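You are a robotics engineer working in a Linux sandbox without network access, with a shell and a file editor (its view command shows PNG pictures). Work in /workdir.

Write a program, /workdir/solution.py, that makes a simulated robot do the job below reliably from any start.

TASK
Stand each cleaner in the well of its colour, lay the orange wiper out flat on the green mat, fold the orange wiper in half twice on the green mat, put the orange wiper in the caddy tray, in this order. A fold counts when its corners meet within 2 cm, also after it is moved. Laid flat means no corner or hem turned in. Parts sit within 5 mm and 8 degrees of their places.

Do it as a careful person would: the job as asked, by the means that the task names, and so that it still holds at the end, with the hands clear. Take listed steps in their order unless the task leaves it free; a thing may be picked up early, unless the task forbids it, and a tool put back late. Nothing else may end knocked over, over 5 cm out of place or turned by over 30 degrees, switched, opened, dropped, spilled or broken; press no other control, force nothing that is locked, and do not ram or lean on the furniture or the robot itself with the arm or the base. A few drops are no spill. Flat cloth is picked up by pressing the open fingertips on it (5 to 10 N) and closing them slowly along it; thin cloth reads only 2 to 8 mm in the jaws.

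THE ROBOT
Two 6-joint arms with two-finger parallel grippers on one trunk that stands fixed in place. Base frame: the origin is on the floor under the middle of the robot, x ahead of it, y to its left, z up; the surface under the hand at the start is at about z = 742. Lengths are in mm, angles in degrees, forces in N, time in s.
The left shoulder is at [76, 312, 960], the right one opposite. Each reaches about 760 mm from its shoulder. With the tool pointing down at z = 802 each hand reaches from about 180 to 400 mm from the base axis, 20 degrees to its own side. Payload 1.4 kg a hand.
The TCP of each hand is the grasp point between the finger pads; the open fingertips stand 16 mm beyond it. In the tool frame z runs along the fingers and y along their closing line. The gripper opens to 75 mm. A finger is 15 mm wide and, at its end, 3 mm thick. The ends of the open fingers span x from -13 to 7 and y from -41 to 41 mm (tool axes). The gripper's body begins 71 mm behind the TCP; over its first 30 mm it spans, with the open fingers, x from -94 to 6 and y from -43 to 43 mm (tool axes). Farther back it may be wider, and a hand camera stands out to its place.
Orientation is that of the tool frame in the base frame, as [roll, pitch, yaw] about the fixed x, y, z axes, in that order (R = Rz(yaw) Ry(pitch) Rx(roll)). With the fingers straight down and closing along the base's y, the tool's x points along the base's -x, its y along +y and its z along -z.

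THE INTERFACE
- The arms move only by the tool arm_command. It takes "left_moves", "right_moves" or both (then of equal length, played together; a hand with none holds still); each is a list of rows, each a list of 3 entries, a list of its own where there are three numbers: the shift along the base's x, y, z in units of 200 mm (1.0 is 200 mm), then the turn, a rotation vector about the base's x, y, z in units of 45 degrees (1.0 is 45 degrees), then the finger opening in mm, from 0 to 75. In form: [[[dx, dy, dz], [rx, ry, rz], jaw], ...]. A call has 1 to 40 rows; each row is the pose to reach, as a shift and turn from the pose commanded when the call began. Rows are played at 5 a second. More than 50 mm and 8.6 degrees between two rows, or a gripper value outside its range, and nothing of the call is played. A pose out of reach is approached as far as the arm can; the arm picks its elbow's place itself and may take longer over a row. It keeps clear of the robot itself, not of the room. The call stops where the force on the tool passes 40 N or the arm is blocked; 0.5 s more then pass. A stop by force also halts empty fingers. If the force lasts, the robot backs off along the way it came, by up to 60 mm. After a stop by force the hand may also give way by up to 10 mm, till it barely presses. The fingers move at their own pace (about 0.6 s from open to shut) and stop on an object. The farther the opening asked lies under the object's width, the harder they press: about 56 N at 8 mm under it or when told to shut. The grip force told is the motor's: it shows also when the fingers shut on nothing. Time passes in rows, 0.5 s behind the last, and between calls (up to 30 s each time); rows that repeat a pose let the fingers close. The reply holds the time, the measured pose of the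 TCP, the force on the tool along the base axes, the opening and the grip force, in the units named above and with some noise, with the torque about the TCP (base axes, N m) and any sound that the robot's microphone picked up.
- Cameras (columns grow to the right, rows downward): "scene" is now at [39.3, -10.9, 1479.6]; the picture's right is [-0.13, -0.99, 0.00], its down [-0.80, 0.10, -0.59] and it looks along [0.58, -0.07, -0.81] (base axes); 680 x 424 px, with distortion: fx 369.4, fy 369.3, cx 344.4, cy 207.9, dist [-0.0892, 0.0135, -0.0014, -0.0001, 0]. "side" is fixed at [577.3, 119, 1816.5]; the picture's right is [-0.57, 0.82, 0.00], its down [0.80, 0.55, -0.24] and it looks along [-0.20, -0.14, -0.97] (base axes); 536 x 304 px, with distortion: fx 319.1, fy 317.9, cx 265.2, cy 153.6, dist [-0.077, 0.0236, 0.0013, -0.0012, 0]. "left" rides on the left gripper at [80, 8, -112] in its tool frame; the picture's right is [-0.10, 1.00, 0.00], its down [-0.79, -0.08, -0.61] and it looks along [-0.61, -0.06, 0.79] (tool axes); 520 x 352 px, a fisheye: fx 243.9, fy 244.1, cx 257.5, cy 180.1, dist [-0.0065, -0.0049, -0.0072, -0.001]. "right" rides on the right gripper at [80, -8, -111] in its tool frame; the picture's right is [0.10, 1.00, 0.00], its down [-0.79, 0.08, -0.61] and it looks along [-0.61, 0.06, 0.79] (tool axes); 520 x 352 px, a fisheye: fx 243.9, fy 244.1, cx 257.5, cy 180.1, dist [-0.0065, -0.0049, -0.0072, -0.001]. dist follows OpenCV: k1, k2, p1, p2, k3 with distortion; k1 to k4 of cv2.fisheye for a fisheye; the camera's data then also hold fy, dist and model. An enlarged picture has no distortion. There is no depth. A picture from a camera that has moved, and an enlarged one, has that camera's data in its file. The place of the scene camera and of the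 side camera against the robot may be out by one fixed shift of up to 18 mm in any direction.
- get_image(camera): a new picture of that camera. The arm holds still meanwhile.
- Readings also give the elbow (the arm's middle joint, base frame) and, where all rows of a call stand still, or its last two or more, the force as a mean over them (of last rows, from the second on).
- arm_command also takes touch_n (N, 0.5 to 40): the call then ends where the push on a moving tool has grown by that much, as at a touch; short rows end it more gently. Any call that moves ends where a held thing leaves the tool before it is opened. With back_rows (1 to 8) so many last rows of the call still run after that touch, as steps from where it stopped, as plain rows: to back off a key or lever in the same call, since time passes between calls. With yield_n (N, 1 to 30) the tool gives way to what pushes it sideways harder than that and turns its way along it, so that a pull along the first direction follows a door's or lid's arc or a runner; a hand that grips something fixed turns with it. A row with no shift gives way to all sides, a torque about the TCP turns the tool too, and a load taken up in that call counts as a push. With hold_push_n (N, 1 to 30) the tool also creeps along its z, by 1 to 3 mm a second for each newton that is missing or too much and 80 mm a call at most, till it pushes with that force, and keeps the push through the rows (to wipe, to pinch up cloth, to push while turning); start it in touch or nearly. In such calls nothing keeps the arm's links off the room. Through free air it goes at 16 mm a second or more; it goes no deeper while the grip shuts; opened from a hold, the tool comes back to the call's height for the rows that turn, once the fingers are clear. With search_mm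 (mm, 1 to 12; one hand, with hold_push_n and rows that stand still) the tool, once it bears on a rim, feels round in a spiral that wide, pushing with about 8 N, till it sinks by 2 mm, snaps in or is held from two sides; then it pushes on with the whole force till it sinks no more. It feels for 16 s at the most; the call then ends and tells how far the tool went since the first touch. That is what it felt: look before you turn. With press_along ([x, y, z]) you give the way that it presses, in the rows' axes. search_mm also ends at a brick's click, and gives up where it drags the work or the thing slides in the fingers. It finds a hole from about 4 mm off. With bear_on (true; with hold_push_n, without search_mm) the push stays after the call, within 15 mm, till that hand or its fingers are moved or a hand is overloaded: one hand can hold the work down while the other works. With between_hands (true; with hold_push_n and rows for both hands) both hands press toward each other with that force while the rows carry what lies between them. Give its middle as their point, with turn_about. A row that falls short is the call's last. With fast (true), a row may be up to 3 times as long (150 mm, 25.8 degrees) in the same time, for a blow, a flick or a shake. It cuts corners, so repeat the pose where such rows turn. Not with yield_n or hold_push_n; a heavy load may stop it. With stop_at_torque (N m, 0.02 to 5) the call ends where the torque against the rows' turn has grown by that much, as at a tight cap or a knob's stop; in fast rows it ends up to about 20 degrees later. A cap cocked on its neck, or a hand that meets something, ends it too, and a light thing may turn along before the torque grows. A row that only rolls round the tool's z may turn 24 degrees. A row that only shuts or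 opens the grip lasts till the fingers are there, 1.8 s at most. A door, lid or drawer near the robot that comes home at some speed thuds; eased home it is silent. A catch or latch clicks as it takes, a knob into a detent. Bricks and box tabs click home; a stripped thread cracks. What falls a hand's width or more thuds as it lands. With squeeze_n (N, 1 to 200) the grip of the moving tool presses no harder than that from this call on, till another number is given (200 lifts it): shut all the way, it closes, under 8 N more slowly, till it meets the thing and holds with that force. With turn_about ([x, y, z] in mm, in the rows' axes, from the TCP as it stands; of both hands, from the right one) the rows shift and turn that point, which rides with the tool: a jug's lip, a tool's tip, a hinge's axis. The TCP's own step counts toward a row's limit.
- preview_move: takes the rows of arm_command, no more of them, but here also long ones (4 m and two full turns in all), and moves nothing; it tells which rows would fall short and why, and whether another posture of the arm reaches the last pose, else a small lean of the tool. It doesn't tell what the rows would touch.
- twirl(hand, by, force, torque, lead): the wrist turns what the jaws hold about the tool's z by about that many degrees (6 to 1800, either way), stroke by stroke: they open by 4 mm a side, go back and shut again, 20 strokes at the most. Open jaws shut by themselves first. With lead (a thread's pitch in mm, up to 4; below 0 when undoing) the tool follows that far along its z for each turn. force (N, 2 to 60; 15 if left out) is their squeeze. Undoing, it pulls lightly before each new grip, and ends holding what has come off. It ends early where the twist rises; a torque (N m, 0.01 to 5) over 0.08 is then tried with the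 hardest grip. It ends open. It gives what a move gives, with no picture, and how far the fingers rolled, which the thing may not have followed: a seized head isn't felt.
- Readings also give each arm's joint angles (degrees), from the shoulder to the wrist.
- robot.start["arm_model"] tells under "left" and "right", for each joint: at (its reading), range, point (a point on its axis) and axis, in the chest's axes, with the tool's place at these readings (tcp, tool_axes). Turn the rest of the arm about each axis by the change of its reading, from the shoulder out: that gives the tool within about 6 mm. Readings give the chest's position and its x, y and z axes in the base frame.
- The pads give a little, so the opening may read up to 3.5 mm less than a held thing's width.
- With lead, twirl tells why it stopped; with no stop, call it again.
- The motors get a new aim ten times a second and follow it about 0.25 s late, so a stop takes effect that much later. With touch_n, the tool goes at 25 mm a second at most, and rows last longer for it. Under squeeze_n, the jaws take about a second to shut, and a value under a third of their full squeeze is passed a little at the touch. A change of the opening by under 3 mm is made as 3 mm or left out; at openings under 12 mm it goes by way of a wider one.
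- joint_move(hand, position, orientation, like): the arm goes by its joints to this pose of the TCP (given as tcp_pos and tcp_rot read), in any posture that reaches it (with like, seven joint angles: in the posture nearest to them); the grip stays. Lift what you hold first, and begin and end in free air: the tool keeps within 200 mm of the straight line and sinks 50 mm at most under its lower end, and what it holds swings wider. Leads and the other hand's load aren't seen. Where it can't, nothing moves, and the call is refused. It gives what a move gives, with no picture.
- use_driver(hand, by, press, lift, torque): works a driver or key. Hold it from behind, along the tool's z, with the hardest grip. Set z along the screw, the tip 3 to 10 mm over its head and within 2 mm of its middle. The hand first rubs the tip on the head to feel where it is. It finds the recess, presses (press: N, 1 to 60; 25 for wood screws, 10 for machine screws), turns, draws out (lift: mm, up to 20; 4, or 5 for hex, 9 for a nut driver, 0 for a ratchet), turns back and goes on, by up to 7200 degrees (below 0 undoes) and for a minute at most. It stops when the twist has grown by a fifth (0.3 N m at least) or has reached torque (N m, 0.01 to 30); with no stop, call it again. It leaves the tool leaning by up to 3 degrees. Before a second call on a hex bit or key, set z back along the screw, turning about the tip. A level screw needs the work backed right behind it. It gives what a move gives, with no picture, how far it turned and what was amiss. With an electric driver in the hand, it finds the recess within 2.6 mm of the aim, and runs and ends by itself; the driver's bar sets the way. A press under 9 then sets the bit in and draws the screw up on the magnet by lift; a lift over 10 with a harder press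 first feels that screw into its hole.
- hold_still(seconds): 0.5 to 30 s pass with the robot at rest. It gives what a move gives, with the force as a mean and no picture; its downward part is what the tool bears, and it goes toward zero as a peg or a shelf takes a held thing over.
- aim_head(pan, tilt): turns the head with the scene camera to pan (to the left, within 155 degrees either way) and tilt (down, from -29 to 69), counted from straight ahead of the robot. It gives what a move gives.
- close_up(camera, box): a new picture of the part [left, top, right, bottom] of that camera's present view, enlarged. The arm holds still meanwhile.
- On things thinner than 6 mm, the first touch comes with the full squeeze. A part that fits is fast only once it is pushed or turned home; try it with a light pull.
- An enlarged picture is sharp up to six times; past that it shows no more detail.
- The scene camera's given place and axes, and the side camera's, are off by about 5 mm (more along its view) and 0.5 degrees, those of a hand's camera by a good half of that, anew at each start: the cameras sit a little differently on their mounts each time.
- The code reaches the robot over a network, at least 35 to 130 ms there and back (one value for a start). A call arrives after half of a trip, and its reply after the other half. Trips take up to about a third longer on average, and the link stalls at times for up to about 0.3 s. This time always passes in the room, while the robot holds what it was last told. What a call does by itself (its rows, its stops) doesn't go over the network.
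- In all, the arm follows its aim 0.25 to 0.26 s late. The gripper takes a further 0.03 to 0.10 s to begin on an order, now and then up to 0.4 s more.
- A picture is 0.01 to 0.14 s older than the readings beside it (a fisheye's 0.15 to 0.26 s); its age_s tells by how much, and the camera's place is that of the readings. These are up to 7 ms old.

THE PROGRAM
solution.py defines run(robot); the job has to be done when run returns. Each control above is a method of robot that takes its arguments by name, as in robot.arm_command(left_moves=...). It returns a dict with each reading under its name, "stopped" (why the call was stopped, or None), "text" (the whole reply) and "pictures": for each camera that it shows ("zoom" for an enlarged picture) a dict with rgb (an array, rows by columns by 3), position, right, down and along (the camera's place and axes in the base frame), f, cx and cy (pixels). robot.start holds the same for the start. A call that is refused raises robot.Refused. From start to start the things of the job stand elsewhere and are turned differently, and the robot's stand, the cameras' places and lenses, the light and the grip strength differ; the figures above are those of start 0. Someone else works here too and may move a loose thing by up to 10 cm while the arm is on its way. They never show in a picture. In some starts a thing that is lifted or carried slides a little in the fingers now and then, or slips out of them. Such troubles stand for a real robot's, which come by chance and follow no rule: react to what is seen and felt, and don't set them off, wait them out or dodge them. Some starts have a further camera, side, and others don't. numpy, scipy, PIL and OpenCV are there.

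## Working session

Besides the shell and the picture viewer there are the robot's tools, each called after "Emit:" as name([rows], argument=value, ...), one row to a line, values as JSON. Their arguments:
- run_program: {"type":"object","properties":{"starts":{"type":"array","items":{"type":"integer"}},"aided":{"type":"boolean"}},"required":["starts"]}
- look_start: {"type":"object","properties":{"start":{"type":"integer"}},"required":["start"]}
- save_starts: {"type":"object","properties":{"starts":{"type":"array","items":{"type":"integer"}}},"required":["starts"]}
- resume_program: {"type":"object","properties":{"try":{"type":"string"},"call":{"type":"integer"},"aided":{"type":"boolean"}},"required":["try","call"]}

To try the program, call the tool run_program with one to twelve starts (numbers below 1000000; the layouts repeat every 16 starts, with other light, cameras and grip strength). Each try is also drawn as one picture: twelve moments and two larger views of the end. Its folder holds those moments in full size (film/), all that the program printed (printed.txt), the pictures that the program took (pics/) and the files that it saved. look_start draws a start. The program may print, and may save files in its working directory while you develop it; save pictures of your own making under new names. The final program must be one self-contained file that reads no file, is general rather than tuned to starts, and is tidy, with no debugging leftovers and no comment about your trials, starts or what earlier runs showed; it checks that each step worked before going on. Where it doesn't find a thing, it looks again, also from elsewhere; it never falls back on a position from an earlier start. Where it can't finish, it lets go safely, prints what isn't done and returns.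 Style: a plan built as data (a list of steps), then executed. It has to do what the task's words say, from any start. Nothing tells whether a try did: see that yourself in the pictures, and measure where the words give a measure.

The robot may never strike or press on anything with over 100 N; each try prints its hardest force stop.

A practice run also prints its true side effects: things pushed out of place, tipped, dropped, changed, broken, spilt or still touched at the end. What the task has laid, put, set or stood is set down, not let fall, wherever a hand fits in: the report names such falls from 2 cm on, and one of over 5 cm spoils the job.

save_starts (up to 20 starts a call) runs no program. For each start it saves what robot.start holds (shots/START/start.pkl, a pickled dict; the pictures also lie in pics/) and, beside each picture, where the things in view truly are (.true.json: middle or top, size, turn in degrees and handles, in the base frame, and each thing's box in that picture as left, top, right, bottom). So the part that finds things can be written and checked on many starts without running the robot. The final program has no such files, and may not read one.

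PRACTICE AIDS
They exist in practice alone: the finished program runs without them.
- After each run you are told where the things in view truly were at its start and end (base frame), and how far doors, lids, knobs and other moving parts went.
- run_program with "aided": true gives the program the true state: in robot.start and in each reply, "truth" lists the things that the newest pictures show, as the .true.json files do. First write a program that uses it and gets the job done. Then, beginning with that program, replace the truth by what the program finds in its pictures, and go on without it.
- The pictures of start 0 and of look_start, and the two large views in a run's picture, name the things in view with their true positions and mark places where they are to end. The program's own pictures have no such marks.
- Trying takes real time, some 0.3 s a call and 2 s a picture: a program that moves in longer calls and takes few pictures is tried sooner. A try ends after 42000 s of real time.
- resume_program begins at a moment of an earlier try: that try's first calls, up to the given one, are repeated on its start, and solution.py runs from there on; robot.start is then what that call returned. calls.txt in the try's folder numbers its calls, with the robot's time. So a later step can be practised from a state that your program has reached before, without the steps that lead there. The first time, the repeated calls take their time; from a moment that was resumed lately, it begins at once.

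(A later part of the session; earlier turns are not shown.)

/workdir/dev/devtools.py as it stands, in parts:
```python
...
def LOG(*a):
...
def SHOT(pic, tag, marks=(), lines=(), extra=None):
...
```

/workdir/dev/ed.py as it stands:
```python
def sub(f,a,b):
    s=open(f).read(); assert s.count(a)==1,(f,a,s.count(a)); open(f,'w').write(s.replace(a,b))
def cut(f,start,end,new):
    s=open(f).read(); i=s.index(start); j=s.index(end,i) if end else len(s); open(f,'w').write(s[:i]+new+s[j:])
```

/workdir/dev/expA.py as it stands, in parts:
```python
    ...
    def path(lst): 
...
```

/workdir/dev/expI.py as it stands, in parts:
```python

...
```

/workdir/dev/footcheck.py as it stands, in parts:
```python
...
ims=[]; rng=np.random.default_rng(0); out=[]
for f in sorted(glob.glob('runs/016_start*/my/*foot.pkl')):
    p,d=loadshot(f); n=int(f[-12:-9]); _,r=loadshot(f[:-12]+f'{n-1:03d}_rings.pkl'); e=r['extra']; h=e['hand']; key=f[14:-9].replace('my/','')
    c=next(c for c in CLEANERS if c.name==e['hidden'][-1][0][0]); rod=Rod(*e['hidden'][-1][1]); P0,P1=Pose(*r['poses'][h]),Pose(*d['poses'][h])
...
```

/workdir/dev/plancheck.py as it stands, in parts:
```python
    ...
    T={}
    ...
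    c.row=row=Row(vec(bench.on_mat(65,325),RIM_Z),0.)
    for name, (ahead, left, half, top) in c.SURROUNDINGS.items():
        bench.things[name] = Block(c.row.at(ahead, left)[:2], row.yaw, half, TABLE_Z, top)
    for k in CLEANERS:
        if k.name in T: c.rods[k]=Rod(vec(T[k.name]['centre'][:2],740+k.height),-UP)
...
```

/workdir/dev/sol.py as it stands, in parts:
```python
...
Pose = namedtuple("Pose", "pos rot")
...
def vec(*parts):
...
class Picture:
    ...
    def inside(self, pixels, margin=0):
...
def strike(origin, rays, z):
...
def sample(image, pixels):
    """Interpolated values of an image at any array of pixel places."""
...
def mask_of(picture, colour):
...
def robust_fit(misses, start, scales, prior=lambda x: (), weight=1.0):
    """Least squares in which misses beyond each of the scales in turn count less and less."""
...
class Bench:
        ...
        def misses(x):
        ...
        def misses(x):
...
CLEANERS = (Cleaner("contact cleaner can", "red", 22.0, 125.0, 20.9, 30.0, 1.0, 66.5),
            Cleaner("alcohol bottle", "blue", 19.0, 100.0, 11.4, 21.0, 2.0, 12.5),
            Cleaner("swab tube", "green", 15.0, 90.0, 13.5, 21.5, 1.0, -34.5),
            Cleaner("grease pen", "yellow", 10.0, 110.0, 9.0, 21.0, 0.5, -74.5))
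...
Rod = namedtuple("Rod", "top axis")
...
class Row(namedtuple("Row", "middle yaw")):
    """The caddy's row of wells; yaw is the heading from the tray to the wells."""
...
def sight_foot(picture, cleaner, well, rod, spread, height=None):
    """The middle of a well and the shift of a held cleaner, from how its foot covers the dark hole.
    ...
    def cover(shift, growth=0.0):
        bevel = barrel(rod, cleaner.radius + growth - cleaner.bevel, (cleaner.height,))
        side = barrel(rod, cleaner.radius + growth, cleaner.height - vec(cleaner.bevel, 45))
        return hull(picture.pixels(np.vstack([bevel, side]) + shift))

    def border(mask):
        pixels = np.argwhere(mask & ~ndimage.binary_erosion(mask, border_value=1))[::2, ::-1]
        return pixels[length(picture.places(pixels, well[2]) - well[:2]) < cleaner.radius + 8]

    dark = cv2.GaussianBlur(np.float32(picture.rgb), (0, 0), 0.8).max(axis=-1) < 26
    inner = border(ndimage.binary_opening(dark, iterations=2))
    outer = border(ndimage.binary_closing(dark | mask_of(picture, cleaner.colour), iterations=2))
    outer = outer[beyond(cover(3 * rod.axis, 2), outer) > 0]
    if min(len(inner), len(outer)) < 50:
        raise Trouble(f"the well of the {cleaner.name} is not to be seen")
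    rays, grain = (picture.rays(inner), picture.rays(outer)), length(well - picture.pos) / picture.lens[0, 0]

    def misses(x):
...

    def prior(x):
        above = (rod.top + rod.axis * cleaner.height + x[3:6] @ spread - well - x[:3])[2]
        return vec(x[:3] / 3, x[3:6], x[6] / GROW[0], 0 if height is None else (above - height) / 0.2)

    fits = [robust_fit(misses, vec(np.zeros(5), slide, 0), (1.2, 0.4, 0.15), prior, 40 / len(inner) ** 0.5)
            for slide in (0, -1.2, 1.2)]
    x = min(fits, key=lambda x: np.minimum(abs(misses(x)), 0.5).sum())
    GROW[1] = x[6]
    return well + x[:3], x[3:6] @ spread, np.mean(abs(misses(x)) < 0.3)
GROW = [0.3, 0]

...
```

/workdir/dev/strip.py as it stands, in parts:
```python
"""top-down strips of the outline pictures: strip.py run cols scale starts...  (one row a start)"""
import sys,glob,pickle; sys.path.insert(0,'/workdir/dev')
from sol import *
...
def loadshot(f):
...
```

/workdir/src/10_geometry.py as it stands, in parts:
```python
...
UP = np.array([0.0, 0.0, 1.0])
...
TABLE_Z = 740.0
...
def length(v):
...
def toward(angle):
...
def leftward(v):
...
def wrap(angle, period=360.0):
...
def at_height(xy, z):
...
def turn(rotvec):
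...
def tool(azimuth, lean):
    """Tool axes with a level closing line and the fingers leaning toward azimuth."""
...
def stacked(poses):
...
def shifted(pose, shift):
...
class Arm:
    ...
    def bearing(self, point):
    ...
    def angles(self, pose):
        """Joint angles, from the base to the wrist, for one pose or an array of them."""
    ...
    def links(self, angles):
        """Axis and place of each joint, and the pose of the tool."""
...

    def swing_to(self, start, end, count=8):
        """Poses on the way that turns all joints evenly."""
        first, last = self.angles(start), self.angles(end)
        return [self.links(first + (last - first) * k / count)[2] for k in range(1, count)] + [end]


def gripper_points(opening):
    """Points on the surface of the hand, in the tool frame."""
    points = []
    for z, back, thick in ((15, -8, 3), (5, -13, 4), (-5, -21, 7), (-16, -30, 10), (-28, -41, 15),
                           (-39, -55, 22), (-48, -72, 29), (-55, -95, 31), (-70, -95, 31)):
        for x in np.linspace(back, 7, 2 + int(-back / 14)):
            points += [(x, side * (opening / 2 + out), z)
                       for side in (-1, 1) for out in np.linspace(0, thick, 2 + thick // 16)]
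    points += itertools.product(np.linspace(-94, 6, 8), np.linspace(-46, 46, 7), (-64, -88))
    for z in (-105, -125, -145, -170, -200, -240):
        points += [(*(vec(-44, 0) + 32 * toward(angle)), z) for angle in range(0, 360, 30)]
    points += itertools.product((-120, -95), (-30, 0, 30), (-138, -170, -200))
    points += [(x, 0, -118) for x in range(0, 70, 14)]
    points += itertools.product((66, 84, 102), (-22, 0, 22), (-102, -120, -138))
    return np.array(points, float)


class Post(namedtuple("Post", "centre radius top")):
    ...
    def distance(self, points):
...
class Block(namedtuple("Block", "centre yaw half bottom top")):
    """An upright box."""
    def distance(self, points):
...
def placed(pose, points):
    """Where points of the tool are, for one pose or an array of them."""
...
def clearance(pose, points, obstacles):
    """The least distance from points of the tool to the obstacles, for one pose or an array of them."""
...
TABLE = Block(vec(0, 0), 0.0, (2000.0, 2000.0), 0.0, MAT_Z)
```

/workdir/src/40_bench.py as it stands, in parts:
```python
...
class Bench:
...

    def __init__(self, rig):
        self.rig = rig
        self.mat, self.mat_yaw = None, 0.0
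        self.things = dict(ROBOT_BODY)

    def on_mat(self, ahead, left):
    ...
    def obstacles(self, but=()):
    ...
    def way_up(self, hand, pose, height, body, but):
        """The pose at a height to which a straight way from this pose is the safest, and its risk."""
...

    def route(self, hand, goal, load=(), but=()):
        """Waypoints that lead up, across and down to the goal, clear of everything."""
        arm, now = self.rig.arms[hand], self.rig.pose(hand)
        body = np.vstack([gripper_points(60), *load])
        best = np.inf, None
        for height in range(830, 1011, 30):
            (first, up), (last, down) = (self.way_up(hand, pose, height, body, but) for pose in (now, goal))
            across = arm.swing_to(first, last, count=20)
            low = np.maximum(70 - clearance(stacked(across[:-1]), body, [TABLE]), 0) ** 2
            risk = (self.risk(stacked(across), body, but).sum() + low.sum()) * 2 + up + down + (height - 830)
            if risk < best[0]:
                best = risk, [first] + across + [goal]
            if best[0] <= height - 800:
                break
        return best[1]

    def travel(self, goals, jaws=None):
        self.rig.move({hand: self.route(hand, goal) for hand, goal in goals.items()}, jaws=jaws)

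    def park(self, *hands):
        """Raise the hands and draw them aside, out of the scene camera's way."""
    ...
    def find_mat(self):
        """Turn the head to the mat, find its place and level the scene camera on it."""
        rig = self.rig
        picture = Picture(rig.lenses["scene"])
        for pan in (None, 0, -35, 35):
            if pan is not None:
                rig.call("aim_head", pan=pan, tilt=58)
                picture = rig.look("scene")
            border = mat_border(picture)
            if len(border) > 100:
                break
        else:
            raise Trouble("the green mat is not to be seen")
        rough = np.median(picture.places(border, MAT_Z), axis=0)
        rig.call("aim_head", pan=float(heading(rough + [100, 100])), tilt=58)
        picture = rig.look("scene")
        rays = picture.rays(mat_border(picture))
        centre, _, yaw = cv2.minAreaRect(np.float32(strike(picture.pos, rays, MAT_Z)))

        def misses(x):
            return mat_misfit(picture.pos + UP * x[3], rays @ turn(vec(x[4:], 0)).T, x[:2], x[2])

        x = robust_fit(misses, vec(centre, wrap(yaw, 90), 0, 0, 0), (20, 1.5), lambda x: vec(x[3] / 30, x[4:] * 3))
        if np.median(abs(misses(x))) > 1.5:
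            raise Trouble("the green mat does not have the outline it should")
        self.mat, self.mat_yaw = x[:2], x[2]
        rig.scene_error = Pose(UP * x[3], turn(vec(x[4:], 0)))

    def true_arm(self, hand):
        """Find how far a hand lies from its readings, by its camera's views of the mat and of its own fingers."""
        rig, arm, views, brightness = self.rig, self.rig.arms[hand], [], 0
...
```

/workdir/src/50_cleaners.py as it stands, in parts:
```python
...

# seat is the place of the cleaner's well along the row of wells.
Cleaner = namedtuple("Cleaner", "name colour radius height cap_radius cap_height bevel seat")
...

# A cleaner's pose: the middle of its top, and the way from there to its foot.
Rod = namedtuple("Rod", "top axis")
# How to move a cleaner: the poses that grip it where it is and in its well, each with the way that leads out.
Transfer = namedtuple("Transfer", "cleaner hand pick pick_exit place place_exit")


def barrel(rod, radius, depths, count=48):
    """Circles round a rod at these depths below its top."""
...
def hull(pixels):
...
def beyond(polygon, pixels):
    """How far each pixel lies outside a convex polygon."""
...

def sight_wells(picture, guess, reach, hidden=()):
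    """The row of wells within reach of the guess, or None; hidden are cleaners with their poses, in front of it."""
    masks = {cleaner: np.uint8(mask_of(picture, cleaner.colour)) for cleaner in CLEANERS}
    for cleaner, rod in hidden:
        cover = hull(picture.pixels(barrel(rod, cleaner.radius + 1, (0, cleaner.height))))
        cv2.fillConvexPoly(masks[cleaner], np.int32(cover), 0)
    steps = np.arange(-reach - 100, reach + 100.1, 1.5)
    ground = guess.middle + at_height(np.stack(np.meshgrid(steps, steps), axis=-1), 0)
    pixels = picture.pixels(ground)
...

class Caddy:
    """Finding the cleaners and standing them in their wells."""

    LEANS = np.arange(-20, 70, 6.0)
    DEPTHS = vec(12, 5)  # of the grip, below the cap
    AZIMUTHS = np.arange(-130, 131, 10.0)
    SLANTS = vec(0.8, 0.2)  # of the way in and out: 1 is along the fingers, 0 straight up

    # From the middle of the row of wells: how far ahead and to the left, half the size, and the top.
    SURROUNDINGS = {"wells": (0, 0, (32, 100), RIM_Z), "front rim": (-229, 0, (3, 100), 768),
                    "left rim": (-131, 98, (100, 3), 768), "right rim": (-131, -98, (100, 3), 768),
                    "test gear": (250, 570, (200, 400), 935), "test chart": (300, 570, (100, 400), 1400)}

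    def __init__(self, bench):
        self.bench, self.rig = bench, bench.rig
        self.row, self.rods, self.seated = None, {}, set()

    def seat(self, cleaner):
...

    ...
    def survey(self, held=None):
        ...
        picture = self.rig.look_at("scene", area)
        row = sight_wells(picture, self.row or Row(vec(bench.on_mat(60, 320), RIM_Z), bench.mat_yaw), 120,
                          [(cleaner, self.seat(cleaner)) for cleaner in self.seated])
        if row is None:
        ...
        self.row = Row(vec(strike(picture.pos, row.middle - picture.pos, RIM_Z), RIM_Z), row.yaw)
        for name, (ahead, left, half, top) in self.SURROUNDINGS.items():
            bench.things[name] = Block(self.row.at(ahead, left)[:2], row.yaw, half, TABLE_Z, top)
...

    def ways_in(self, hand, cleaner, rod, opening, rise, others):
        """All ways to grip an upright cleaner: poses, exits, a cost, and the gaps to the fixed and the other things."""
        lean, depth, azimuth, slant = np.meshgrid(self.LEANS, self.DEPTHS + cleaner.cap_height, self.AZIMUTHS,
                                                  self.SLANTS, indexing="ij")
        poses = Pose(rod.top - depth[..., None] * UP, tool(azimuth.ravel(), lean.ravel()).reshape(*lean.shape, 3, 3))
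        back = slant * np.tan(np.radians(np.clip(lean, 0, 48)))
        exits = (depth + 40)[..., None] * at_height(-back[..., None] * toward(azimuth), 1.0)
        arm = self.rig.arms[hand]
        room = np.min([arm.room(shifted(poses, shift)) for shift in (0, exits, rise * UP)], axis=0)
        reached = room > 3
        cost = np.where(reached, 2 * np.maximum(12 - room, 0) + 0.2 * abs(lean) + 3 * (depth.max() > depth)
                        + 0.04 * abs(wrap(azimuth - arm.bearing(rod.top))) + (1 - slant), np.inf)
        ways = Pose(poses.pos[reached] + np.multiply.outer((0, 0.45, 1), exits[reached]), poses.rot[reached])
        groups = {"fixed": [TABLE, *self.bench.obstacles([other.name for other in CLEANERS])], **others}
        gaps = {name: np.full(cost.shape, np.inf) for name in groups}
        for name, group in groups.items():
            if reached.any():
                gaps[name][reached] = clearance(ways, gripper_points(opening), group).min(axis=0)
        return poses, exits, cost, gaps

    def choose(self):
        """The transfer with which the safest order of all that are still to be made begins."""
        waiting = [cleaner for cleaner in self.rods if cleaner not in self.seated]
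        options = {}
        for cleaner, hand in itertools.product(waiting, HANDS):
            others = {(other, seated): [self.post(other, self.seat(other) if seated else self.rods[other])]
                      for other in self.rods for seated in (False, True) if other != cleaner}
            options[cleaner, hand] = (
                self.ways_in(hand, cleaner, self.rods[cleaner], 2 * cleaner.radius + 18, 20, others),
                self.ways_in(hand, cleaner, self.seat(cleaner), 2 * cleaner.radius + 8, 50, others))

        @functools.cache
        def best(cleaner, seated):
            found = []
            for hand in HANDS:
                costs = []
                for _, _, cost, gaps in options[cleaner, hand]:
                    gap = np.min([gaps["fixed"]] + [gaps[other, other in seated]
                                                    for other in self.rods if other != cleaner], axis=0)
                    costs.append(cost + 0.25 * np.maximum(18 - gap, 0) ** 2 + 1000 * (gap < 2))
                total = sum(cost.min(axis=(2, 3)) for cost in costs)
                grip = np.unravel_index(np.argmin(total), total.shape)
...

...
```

View /workdir/v/m.png

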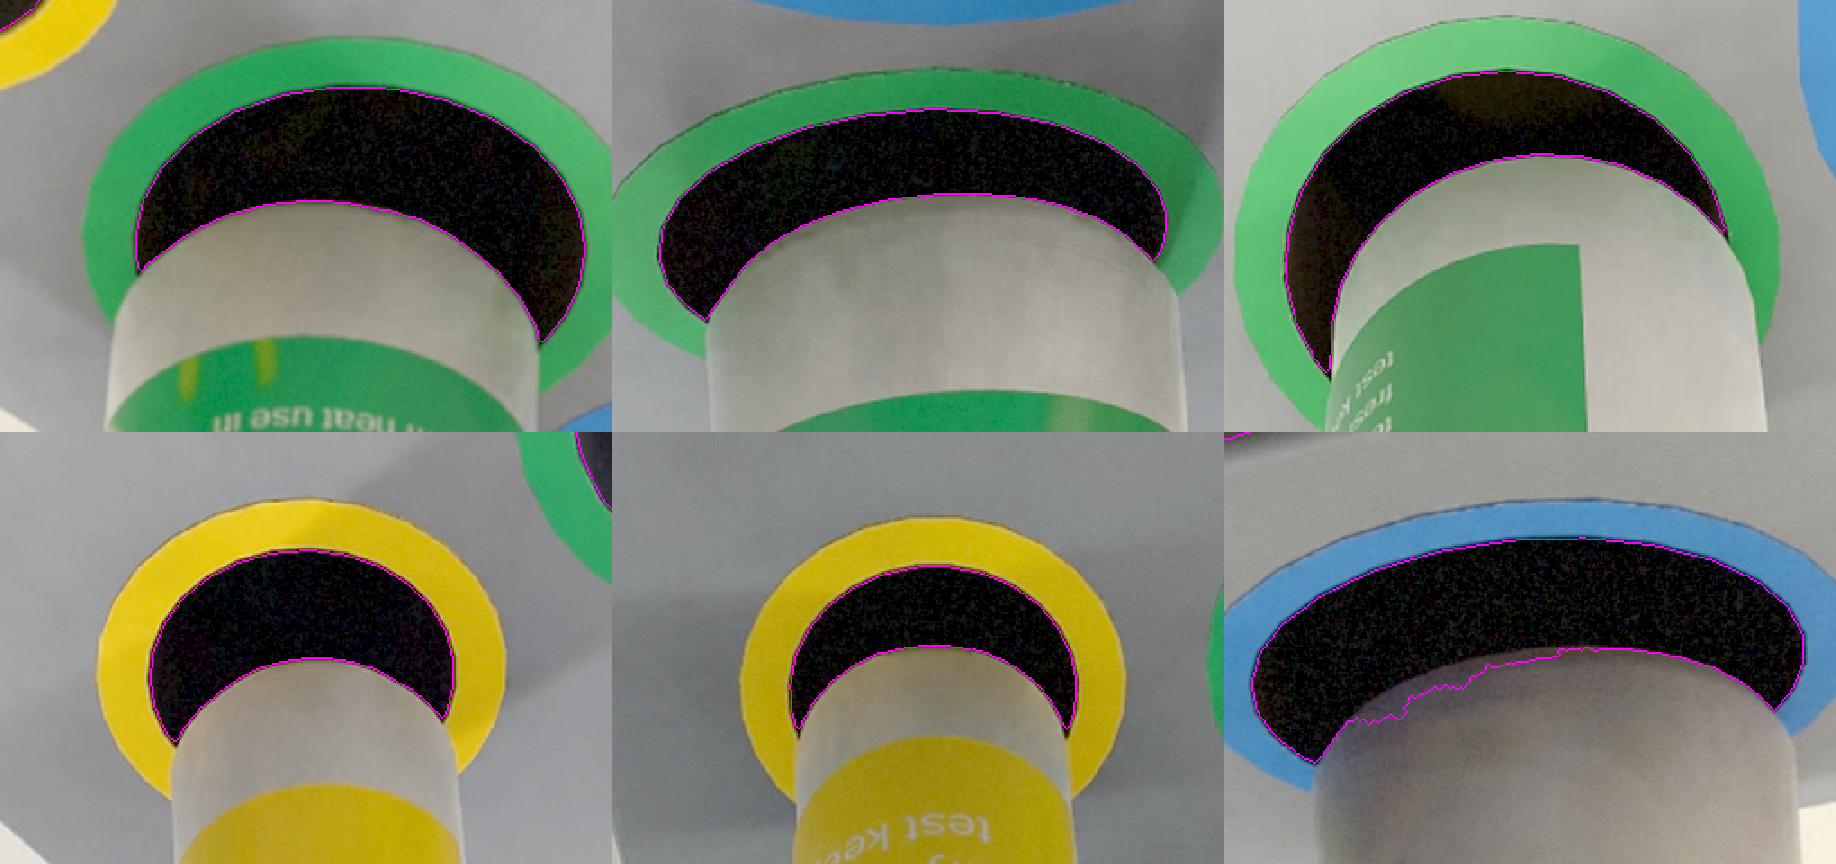

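```bash
cd /workdir && python - <<'E'
import sys; sys.path.insert(0,'dev')
from ed import *
f='src/50_cleaners.py'
sub(f,'vec(cleaner.bevel, 45)','vec(GROW[2] * cleaner.bevel, 45)')
sub(f,'GROW = [0.3, 0]','GROW = [0.3, 0, 1, 0]')
sub(f,'    GROW[1] = x[6]\n','    GROW[1] = x[6]; GROW[3] = np.minimum(abs(misses(x)), 0.3).mean()\n')
sub(f,'.max(axis=-1) < 26','.max(axis=-1) < 17')
E
./build.sh dev/devtools.py dev/setup.py dev/expI.py
cat > dev/footscan.py <<'E'
import sys,glob,time; sys.path.insert(0,'/workdir/dev')
from strip import *
import sol
np.set_printoptions(precision=1,suppress=True,linewidth=200)
cases={}
for f in sorted(glob.glob('runs/016_start*/my/*foot.pkl')):
    p,d=loadshot(f); n=int(f[-12:-9]); _,r=loadshot(f[:-12]+f'{n-1:03d}_rings.pkl'); e=r['extra']; h=e['hand']; key=f[14:-9].replace('my/','')
    c=next(c for c in CLEANERS if c.name==e['hidden'][-1][0][0]); rod=Rod(*e['hidden'][-1][1]); P0,P1=Pose(*r['poses'][h]),Pose(*d['poses'][h])
    rod=Rod(P1.pos+P1.rot@P0.rot.T@(rod.top-P0.pos),P1.rot@P0.rot.T@rod.axis); well=Row(*e['row']).well(c)
    y=P1.rot[:,1]; spread=np.array([2*np.cross(y,rod.axis),1*y,5*rod.axis])
    cases.setdefault(c,[]).append((p,well,rod,spread))
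for c,L in cases.items():
  for b,k in ((0.01,1),(.5,2),(.5,5),(1,2),(1,4),(2,2),(2,4),(3,2)):
    sol.GROW[0]=1; sol.GROW[2]=k; R=[]
    for p,well,rod,spread in L[:7]:
        w,s,q=sight_foot(p,c._replace(bevel=b),well,rod,spread*[[.4],[1],[1]]); R.append((sol.GROW[1],sol.GROW[3]*100))
    R=np.array(R); print(c.colour,b,k,'cost %.1f'%R[:,1].mean(),'grow',R[:,0])
E
python dev/footscan.py
```

```text
green 0.01 1 cost 10.4 grow [-0.4 -0.4 -1.6 -0.1 -0.6 -0.1  0. ]
green 0.5 2 cost 10.3 grow [-0.1  0.1 -1.1 -0.  -0.3 -0.1  0. ]
green 0.5 5 cost 10.6 grow [ 0.1  0.1 -1.1  0.2 -0.1  0.1  0.5]
green 1 2 cost 10.4 grow [ 0.1  0.5 -0.6  0.   0.1 -0.2  0. ]
green 1 4 cost 10.9 grow [ 0.4  0.6 -0.6  0.7  0.3  0.3  0.8]
green 2 2 cost 10.8 grow [ 0.4  1.4  0.4  0.1  1.  -0.2  0. ]
green 2 4 cost 11.2 grow [1.3 1.5 0.3 1.7 1.3 1.  1.6]
green 3 2 cost 11.1 grow [ 0.7  2.2  1.3  0.1  2.  -0.2  0. ]
blue 0.01 1 cost 13.9 grow [-1.5 -1.4 -0.9 -1.6 -2.6 -1.3 -1.3]
blue 0.5 2 cost 13.3 grow [-1.2 -1.2 -0.9 -1.4 -2.2 -0.9 -1.2]
blue 0.5 5 cost 13.6 grow [-1.  -1.  -0.8 -1.2 -2.2 -0.8 -1.1]
blue 1 2 cost 13.1 grow [-0.9 -1.  -0.9 -1.2 -1.7 -0.4 -1.1]
blue 1 4 cost 13.8 grow [-0.5 -0.6 -0.8 -0.7 -1.7 -0.4 -0.6]
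blue 2 2 cost 13.8 grow [-0.1 -0.5 -0.9 -0.7 -0.8  0.4 -0.9]
blue 2 4 cost 14.1 grow [ 0.4  0.3 -0.8  0.2 -0.8  0.5  0.4]
blue 3 2 cost 14.1 grow [ 0.9  0.5 -1.   0.3  0.1  1.3 -0.4]
yellow 0.01 1 cost 13.3 grow [ 0.1  0.1 -0.4 -0.2 -0.9]
yellow 0.5 2 cost 13.3 grow [ 0.3  0.3  0.1  0.3 -0.5]
yellow 0.5 5 cost 13.3 grow [ 0.5  0.6  0.1  0.3 -0.5]
yellow 1 2 cost 13.5 grow [ 0.6  0.6  0.5  0.7 -0. ]
yellow 1 4 cost 13.3 grow [ 1.   1.1  0.5  0.7 -0. ]
yellow 2 2 cost 13.8 grow [1.4 1.2 1.4 1.6 0.9]
yellow 2 4 cost 13.3 grow [1.9 2.1 1.4 1.6 0.9]
yellow 3 2 cost 14.0 grow [2.2 2.2 2.2 2.4 1.8]
red 0.01 1 cost 14.6 grow [ 0.2 -1.   0.1 -0. ]
red 0.5 2 cost 14.7 grow [ 0.2 -0.5  0.3  0.4]
red 0.5 5 cost 14.8 grow [ 0.5 -0.5  0.5  0.4]
red 1 2 cost 14.9 grow [ 0.2 -0.   0.5  0.9]
red 1 4 cost 15.0 grow [ 0.6 -0.   1.   0.9]
red 2 2 cost 15.3 grow [0.2 0.9 0.9 1.8]
red 2 4 cost 15.2 grow [1.2 0.9 2.  1.8]
red 3 2 cost 15.6 grow [0.1 1.9 1.4 2.8]
```

```bash
cd /workdir && python - <<'E'
import sys; sys.path.insert(0,'dev')
from ed import *
f='src/50_cleaners.py'
cut(f,'# seat is the place','# A cleaner\'s pose','''# hole is the radius of the cleaner's well, and seat its place along the row of wells.
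Cleaner = namedtuple("Cleaner", "name colour radius height cap_radius cap_height hole seat")
CLEANERS = (Cleaner("contact cleaner can", "red", 22.0, 125.0, 20.9, 30.0, 23.0, 66.5),
            Cleaner("alcohol bottle", "blue", 18.2, 100.0, 11.4, 21.0, 20.0, 12.5),
            Cleaner("swab tube", "green", 15.0, 90.0, 13.5, 21.5, 16.0, -34.5),
            Cleaner("grease pen", "yellow", 10.0, 110.0, 9.0, 21.0, 11.0, -74.5))
RIM_Z, FLOOR_Z = 778.0, 744.0
RING = 3.5  # the width of the coloured ring round each well

''')
cut(f,'def sight_wells','class Caddy','''def sight_wells(picture, guess, reach, cleaners, hidden):
    """The row of wells within reach of the guess, by the rings for these cleaners, or None.

    hidden are cleaners with their poses, in front of the rings."""
    masks = {cleaner: np.uint8(mask_of(picture, cleaner.colour)) for cleaner in cleaners}
    for cleaner, rod in hidden:
        cover = hull(picture.pixels(barrel(rod, cleaner.radius + 1, (0, cleaner.height))))
        cv2.fillConvexPoly(masks[cleaner], np.int32(cover), 0)
    steps = np.arange(-reach - 100, reach + 100.1, 1.5)
    ground = guess.middle + at_height(np.stack(np.meshgrid(steps, steps), axis=-1), 0)
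    pixels = picture.pixels(ground)
    around = np.hypot(*np.meshgrid(*[np.arange(-33, 33.1, 1.5)] * 2))
    scores = {}
    for cleaner, mask in masks.items():
        ring, beside = (abs(around - cleaner.hole - RING / 2 - off) < 1.6 for off in (0, 5))
        scores[cleaner] = cv2.filter2D(sample(mask, pixels) * picture.inside(pixels), -1,
                                       ring / ring.sum() - beside / beside.sum())
    yaws = guess.yaw + (np.arange(-30, 30.1, 1.5) if len(cleaners) > 1 else vec(0))
    votes = np.array([sum(np.roll(score, -np.int32(np.round(cleaner.seat * leftward(toward(yaw)) / 1.5))[::-1], (0, 1))
                          for cleaner, score in scores.items()) for yaw in yaws])
    k, *cell = np.unravel_index(np.argmax(votes), votes.shape)
    if votes.max() < 0.15 + 0.1 * len(cleaners):
        return None
    row = Row(ground[tuple(cell)], yaws[k])
    rays = {cleaner: picture.rays(np.argwhere(mask)[:, ::-1]) for cleaner, mask in masks.items() if mask.any()}

    def misses(x):
        moved = Row(row.middle + x[:3], row.yaw + x[3])
        return [length(strike(picture.pos, part, moved.middle[2]) - moved.well(cleaner)[:2]) - cleaner.hole - RING / 2
                for cleaner, part in rays.items()]

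    x, whole = np.zeros(4), rays
    for band in (4.5, 3.2):
        rays = whole
        rays = {cleaner: part[abs(miss) < band] for (cleaner, part), miss in zip(whole.items(), misses(x))}
        x = robust_fit(lambda x: vec(*misses(x)), x, (6,), lambda x: x / 8, 8 / sum(map(len, rays.values())) ** 0.5)
    return Row(row.middle + x[:3], row.yaw + x[3])


def sight_foot(picture, cleaner, well, rod, spread, resting):
    """The middle of a well and the shift of a held cleaner, from how its foot covers the dark hole; or None.

    The cleaner may lie off its guess by the rows of spread; a resting one stands on the rim."""
    def cover(shift, growth):
        sole = barrel(rod, cleaner.radius + growth - 1, (cleaner.height,))
        side = barrel(rod, cleaner.radius + growth, cleaner.height - vec(2, 45))
        return hull(picture.pixels(np.vstack([sole, side]) + shift))

    def border(mask):
        pixels = np.argwhere(mask & ~ndimage.binary_erosion(mask, border_value=1))[::2, ::-1]
        return pixels[length(strike(picture.pos, picture.rays(pixels), well[2]) - well[:2]) < cleaner.hole + 7]

    dark = cv2.GaussianBlur(np.float32(picture.rgb), (0, 0), 0.8).max(axis=-1) < 18
    inner = border(ndimage.binary_opening(dark, iterations=2))
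    outer = border(ndimage.binary_closing(dark | mask_of(picture, cleaner.colour), iterations=2))
    outer = outer[beyond(cover(3 * rod.axis, 2), outer) > 0]
    if min(len(inner), len(outer)) < 50:
        return None
    rays, grain = (picture.rays(inner), picture.rays(outer)), length(well - picture.pos) / picture.lens[0, 0]

    def misses(x):
        hole, ring = (length(strike(picture.pos, part, well[2] + x[2]) - well[:2] - x[:2]) - cleaner.hole for part in rays)
        return vec(np.maximum(hole, -grain * beyond(cover(x[3:6] @ spread, x[6]), inner)), ring - RING) + grain / 2

    def prior(x):
        height = (rod.top + rod.axis * cleaner.height + x[3:6] @ spread - well - x[:3])[2]
        return vec(x[:3] / 3, x[3:6], x[6] / 0.35, resting * height / 0.2)

    fits = [robust_fit(misses, vec(np.zeros(5), slide, 0), (1.2, 0.4, 0.15), prior, 40 / len(inner) ** 0.5)
            for slide in (0, -1.2, 1.2)]
    x = min(fits, key=lambda x: np.minimum(abs(misses(x)), 0.5).sum())
    LOG('     fit', x[:3], x[3:6] * length(spread), x[6], 100 * np.mean(abs(misses(x)) < 0.35))
    SHOT(picture, 'foot', lines=[barrel(Rod(well + x[:3], UP), cleaner.hole, (0,)), barrel(rod, cleaner.radius + x[6], (cleaner.height - 2,)) + x[3:6] @ spread], extra=dict(colour=cleaner.colour, well=well, rod=rod, spread=spread, resting=resting))
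    return (well + x[:3], x[3:6] @ spread) if np.mean(abs(misses(x)) < 0.35) > 0.45 else None


''')
sub(f,'''bench.mat_yaw), 120,
                          [(cleaner''','''bench.mat_yaw), 120,
                          CLEANERS, [(cleaner''')
sub(f,'''    # From the middle of the row of wells: how far ahead and to the left, half the size, and the top.
    SURROUNDINGS = {"wells": (0, 0, (32, 100), RIM_Z), "front rim": (-229, 0, (3, 100), 768),
                    "left rim": (-131, 98, (100, 3), 768), "right rim": (-131, -98, (100, 3), 768),
                    "test gear": (250, 570, (200, 400), 935), "test chart": (300, 570, (100, 400), 1400)}
''','''    # From the middle of the row of wells: how far ahead and to the left, half the size, and the top.
    PARTS = {"wells": (0, -2, (32, 100), RIM_Z), "front rim": (-229, -2, (3, 100), 768),
             "left rim": (-131, 96, (100, 3), 768), "right rim": (-131, -100, (100, 3), 768)}
''')
sub(f,'self.SURROUNDINGS.items()','self.PARTS.items()')
cut(f,'    def ways_in','    def choose','''    def ways_in(self, hand, cleaner, rod, opening, rise, others):
        """All ways to grip an upright cleaner: poses, exits, a cost, and the gaps to the fixed and the other things."""
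        lean, depth, azimuth, slant = np.meshgrid(self.LEANS, self.DEPTHS + cleaner.cap_height, self.AZIMUTHS,
                                                  self.SLANTS, indexing="ij")
        poses = Pose(rod.top - depth[..., None] * UP, tool(azimuth.ravel(), lean.ravel()).reshape(*lean.shape, 3, 3))
        back = slant * np.tan(np.radians(np.clip(lean, 0, 48)))
        exits = (depth + 40)[..., None] * at_height(-back[..., None] * toward(azimuth), 1.0)
        arm = self.rig.arms[hand]
        room = np.min([arm.room(shifted(poses, shift)) for shift in (0, exits, rise * UP)], axis=0)
        reached = room > 3
        cost = np.where(reached, 2 * np.maximum(12 - room, 0) + 0.2 * abs(lean) + 2 * np.maximum(-lean, 0)
                        + 3 * (depth.max() > depth) + 0.04 * abs(wrap(azimuth - arm.bearing(rod.top))) + 1 - slant, np.inf)
        ways = Pose(poses.pos[reached] + np.multiply.outer((0, 0.45, 1), exits[reached]), poses.rot[reached])
        groups = {"fixed": [TABLE, *self.bench.obstacles([other.name for other in CLEANERS])], **others}
        gaps = {name: np.full(cost.shape, np.inf) for name in groups}
        for name, group in groups.items():
            if reached.any():
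                gaps[name][reached] = clearance(ways, gripper_points(opening), group).min(axis=0)
        return Ways(poses, exits, cost, gaps)

    def blindness(self, hand, cleaner, poses, post):
        """A cost for how far a post hides a cleaner's well from the camera of the hand that brings the cleaner."""
        well = self.row.well(cleaner)
        eyes = placed(poses, self.rig.mounts[hand].pos[None]) + (RIM_Z - FLOOR_Z) * UP
        gap = post.distance(well + (eyes - well) * np.linspace(0.05, 0.8, 16)[:, None]).min(axis=-1)
        return 300 * np.clip(0.9 - gap / cleaner.radius, 0, 1) ** 2

''')
sub(f,'''Transfer = namedtuple("Transfer", "cleaner hand pick pick_exit place place_exit")
''','''Transfer = namedtuple("Transfer", "cleaner hand pick pick_exit place place_exit")
Ways = namedtuple("Ways", "poses exits cost gaps")
''')
sub(f,'''            options[cleaner, hand] = (
                self.ways_in(hand, cleaner, self.rods[cleaner], 2 * cleaner.radius + 18, 20, others),
                self.ways_in(hand, cleaner, self.seat(cleaner), 2 * cleaner.radius + 8, 50, others))
''','''            options[cleaner, hand] = (
                self.ways_in(hand, cleaner, self.rods[cleaner], 2 * cleaner.radius + 18, 20, others),
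                self.ways_in(hand, cleaner, self.seat(cleaner), 2 * cleaner.radius + 8, 50, others))
            blind[cleaner, hand] = {key: self.blindness(hand, cleaner, options[cleaner, hand][1].poses, post)
                                    for key, (post,) in others.items()}
''')
sub(f,'        options = {}\n','        options, blind = {}, {}\n')
sub(f,'''                costs = []
                for _, _, cost, gaps in options[cleaner, hand]:
                    gap = np.min([gaps["fixed"]] + [gaps[other, other in seated]
                                                    for other in self.rods if other != cleaner], axis=0)
                    costs.append(cost + 0.25 * np.maximum(18 - gap, 0) ** 2 + 1000 * (gap < 2))
''','''                costs, around = [], [(other, other in seated) for other in self.rods if other != cleaner]
                for _, _, cost, gaps in options[cleaner, hand]:
                    gap = np.min([gaps[key] for key in ["fixed", *around]], axis=0)
                    costs.append(cost + 0.25 * np.maximum(18 - gap, 0) ** 2 + 1000 * (gap < 2))
                costs[1] += sum(blind[cleaner, hand][key] for key in around)
''')
f='src/40_bench.py'
sub(f,'''    def __init__(self, rig):
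        self.rig = rig
''','''    # Other people's things, from the middle of the mat: how far ahead and to the left, half the size, and the top.
    NEIGHBOURS = {"test box": (315, 890, (150, 400), 850), "contactor": (315, 960, (170, 400), 925),
                  "test chart": (350, 890, (110, 400), 1400), "shirts": (14, -800, (135, 405), 825)}

    def __init__(self, rig):
        self.rig = rig
''')
sub(f,'''        rig.scene_error = Pose(UP * x[3], turn(vec(x[4:], 0)))
''','''        rig.scene_error = Pose(UP * x[3], turn(vec(x[4:], 0)))
        for name, (ahead, left, half, top) in self.NEIGHBOURS.items():
            self.things[name] = Block(self.on_mat(ahead, left), self.mat_yaw, half, TABLE_Z, top)
''')
cut(f,'    def route','    def travel','''    def route(self, hand, goal, load=(), but=()):
        """Waypoints that lead up, across and down to the goal, clear of everything."""
        arm, now = self.rig.arms[hand], self.rig.pose(hand)
        body = np.vstack([gripper_points(60), *load])
        best = np.inf, None
        for height in range(820, 1011, 20):
            (first, up), (last, down) = (self.way_up(hand, pose, height, body, but) for pose in (now, goal))
            for draw in (0, 8, 16, 28, 42):
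                across = arm.swing_to(first, last, draw)
                low = np.maximum(30 - clearance(stacked(across[:-1]), body, [TABLE]), 0) ** 2
                risk = 2 * (self.risk(stacked(across), body, but).sum() + low.sum()) + up + down + height - 820 + 2 * draw
                if risk < best[0]:
                    best = risk, [first] + across + [goal]
                if best[0] <= height - 800 + 2 * draw:
                    break
            if best[0] <= height - 800:
                break
        return best[1]

''')
f='src/10_geometry.py'
cut(f,'    def swing_to','def gripper_points','''    def swing_to(self, start, end, draw):
        """Poses on the way that turns all joints evenly, with the hand drawn in on the way by about draw x 4 mm."""
        first, last = self.angles(start), self.angles(end)
        poses = []
        for share in np.linspace(0, 1, 21)[1:-1]:
            pose = self.links(first + (last - first) * share)[2]
            poses.append(shifted(pose, vec(-4 * draw * np.sin(np.pi * share) * toward(self.bearing(pose.pos)), 0)))
        return poses + [end]


''')
E
sed -i 's/c.SURROUNDINGS/c.PARTS/' dev/plancheck.py
python - <<'E'
import sys; sys.path.insert(0,'/workdir/dev')
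from ed import *
sub('/workdir/dev/plancheck.py','''    for k in CLEANERS:''','''    for name, (ahead, left, half, top) in bench.NEIGHBOURS.items(): bench.things[name] = Block(bench.on_mat(ahead, left), 0., half, TABLE_Z, top)
    for k in CLEANERS:''')
E
./build.sh dev/devtools.py dev/setup.py dev/expI.py; python dev/plancheck.py
```

```text
0 4   order yellow l c16 lean28 az-50/-30 | green l c25 lean22 az-20/-90 | blue l c20 lean40 az-40/-80 | red l c14 lean28 az-10/-70 |
3.9048335552215576
1 4   order green r c27 lean34 az40/40 | yellow l c16 lean4 az-20/-120 | blue l c17 lean34 az-20/-80 | red l c21 lean46 az-30/-70 |
2 4   order blue r c15 lean34 az10/40 | green r c29 lean40 az30/80 | yellow r c30 lean40 az20/90 | red l c17 lean34 az-40/-70 |
3 4   order yellow l c12 lean22 az-90/-30 | green l c18 lean4 az30/60 | blue l c15 lean28 az-20/-80 | red l c10 lean16 az-30/-90 |
4 4   order yellow l c5 lean10 az-10/-30 | green l c28 lean34 az-10/-80 | blue l c14 lean22 az-60/-90 | red l c16 lean34 az-30/-70 |
5 4   order yellow l c14 lean34 az-10/-30 | green l c25 lean22 az-20/-90 | blue l c19 lean40 az-10/-80 | red l c22 lean46 az-10/-70 |
6 4   order yellow l c7 lean4 az100/-30 | green l c17 lean4 az-50/60 | blue l c16 lean28 az-30/-80 | red l c12 lean22 az-10/-80 |
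7 4   order yellow l c5 lean10 az-10/-30 | green l c28 lean28 az-20/-90 | blue l c19 lean40 az-10/-80 | red l c19 lean40 az-30/-70 |
8 4   order yellow l c9 lean22 az0/-20 | green l c15 lean4 az-20/60 | blue l c13 lean22 az-10/-90 | red l c22 lean46 az-20/-70 |
9 4   order yellow l c17 lean40 az-30/-30 | green l c25 lean22 az-30/-90 | blue l c16 lean28 az0/-80 | red l c20 lean40 az-50/-70 |
10 4   order yellow l c5 lean10 az-10/-30 | green l c25 lean22 az-20/-90 | blue l c24 lean52 az-10/-80 | red l c35 lean64 az-30/-70 |
11 4   order yellow l c11 lean22 az0/-10 | green l c27 lean28 az-10/-90 | blue l c11 lean16 az-10/-90 | red l c13 lean22 az0/-80 |
12 4   order yellow l c10 lean22 az0/0 | green l c34 lean52 az-30/-80 | blue l c20 lean40 az0/-80 | red l c6 lean4 az-10/50 |
13 4   order yellow l c2 lean4 az-10/-30 | green l c25 lean22 az-30/-90 | blue l c15 lean28 az-10/-80 | red l c21 lean46 az-20/-70 |
14 4   order yellow l c5 lean10 az0/-20 | green l c25 lean22 az-10/-90 | blue l c27 lean58 az-20/-80 | red l c22 lean46 az-20/-70 |
15 4   order yellow l c7 lean16 az-10/-30 | green l c25 lean22 az-10/-90 | blue l c15 lean28 az-10/-80 | red l c27 lean58 az-30/-70 |
```

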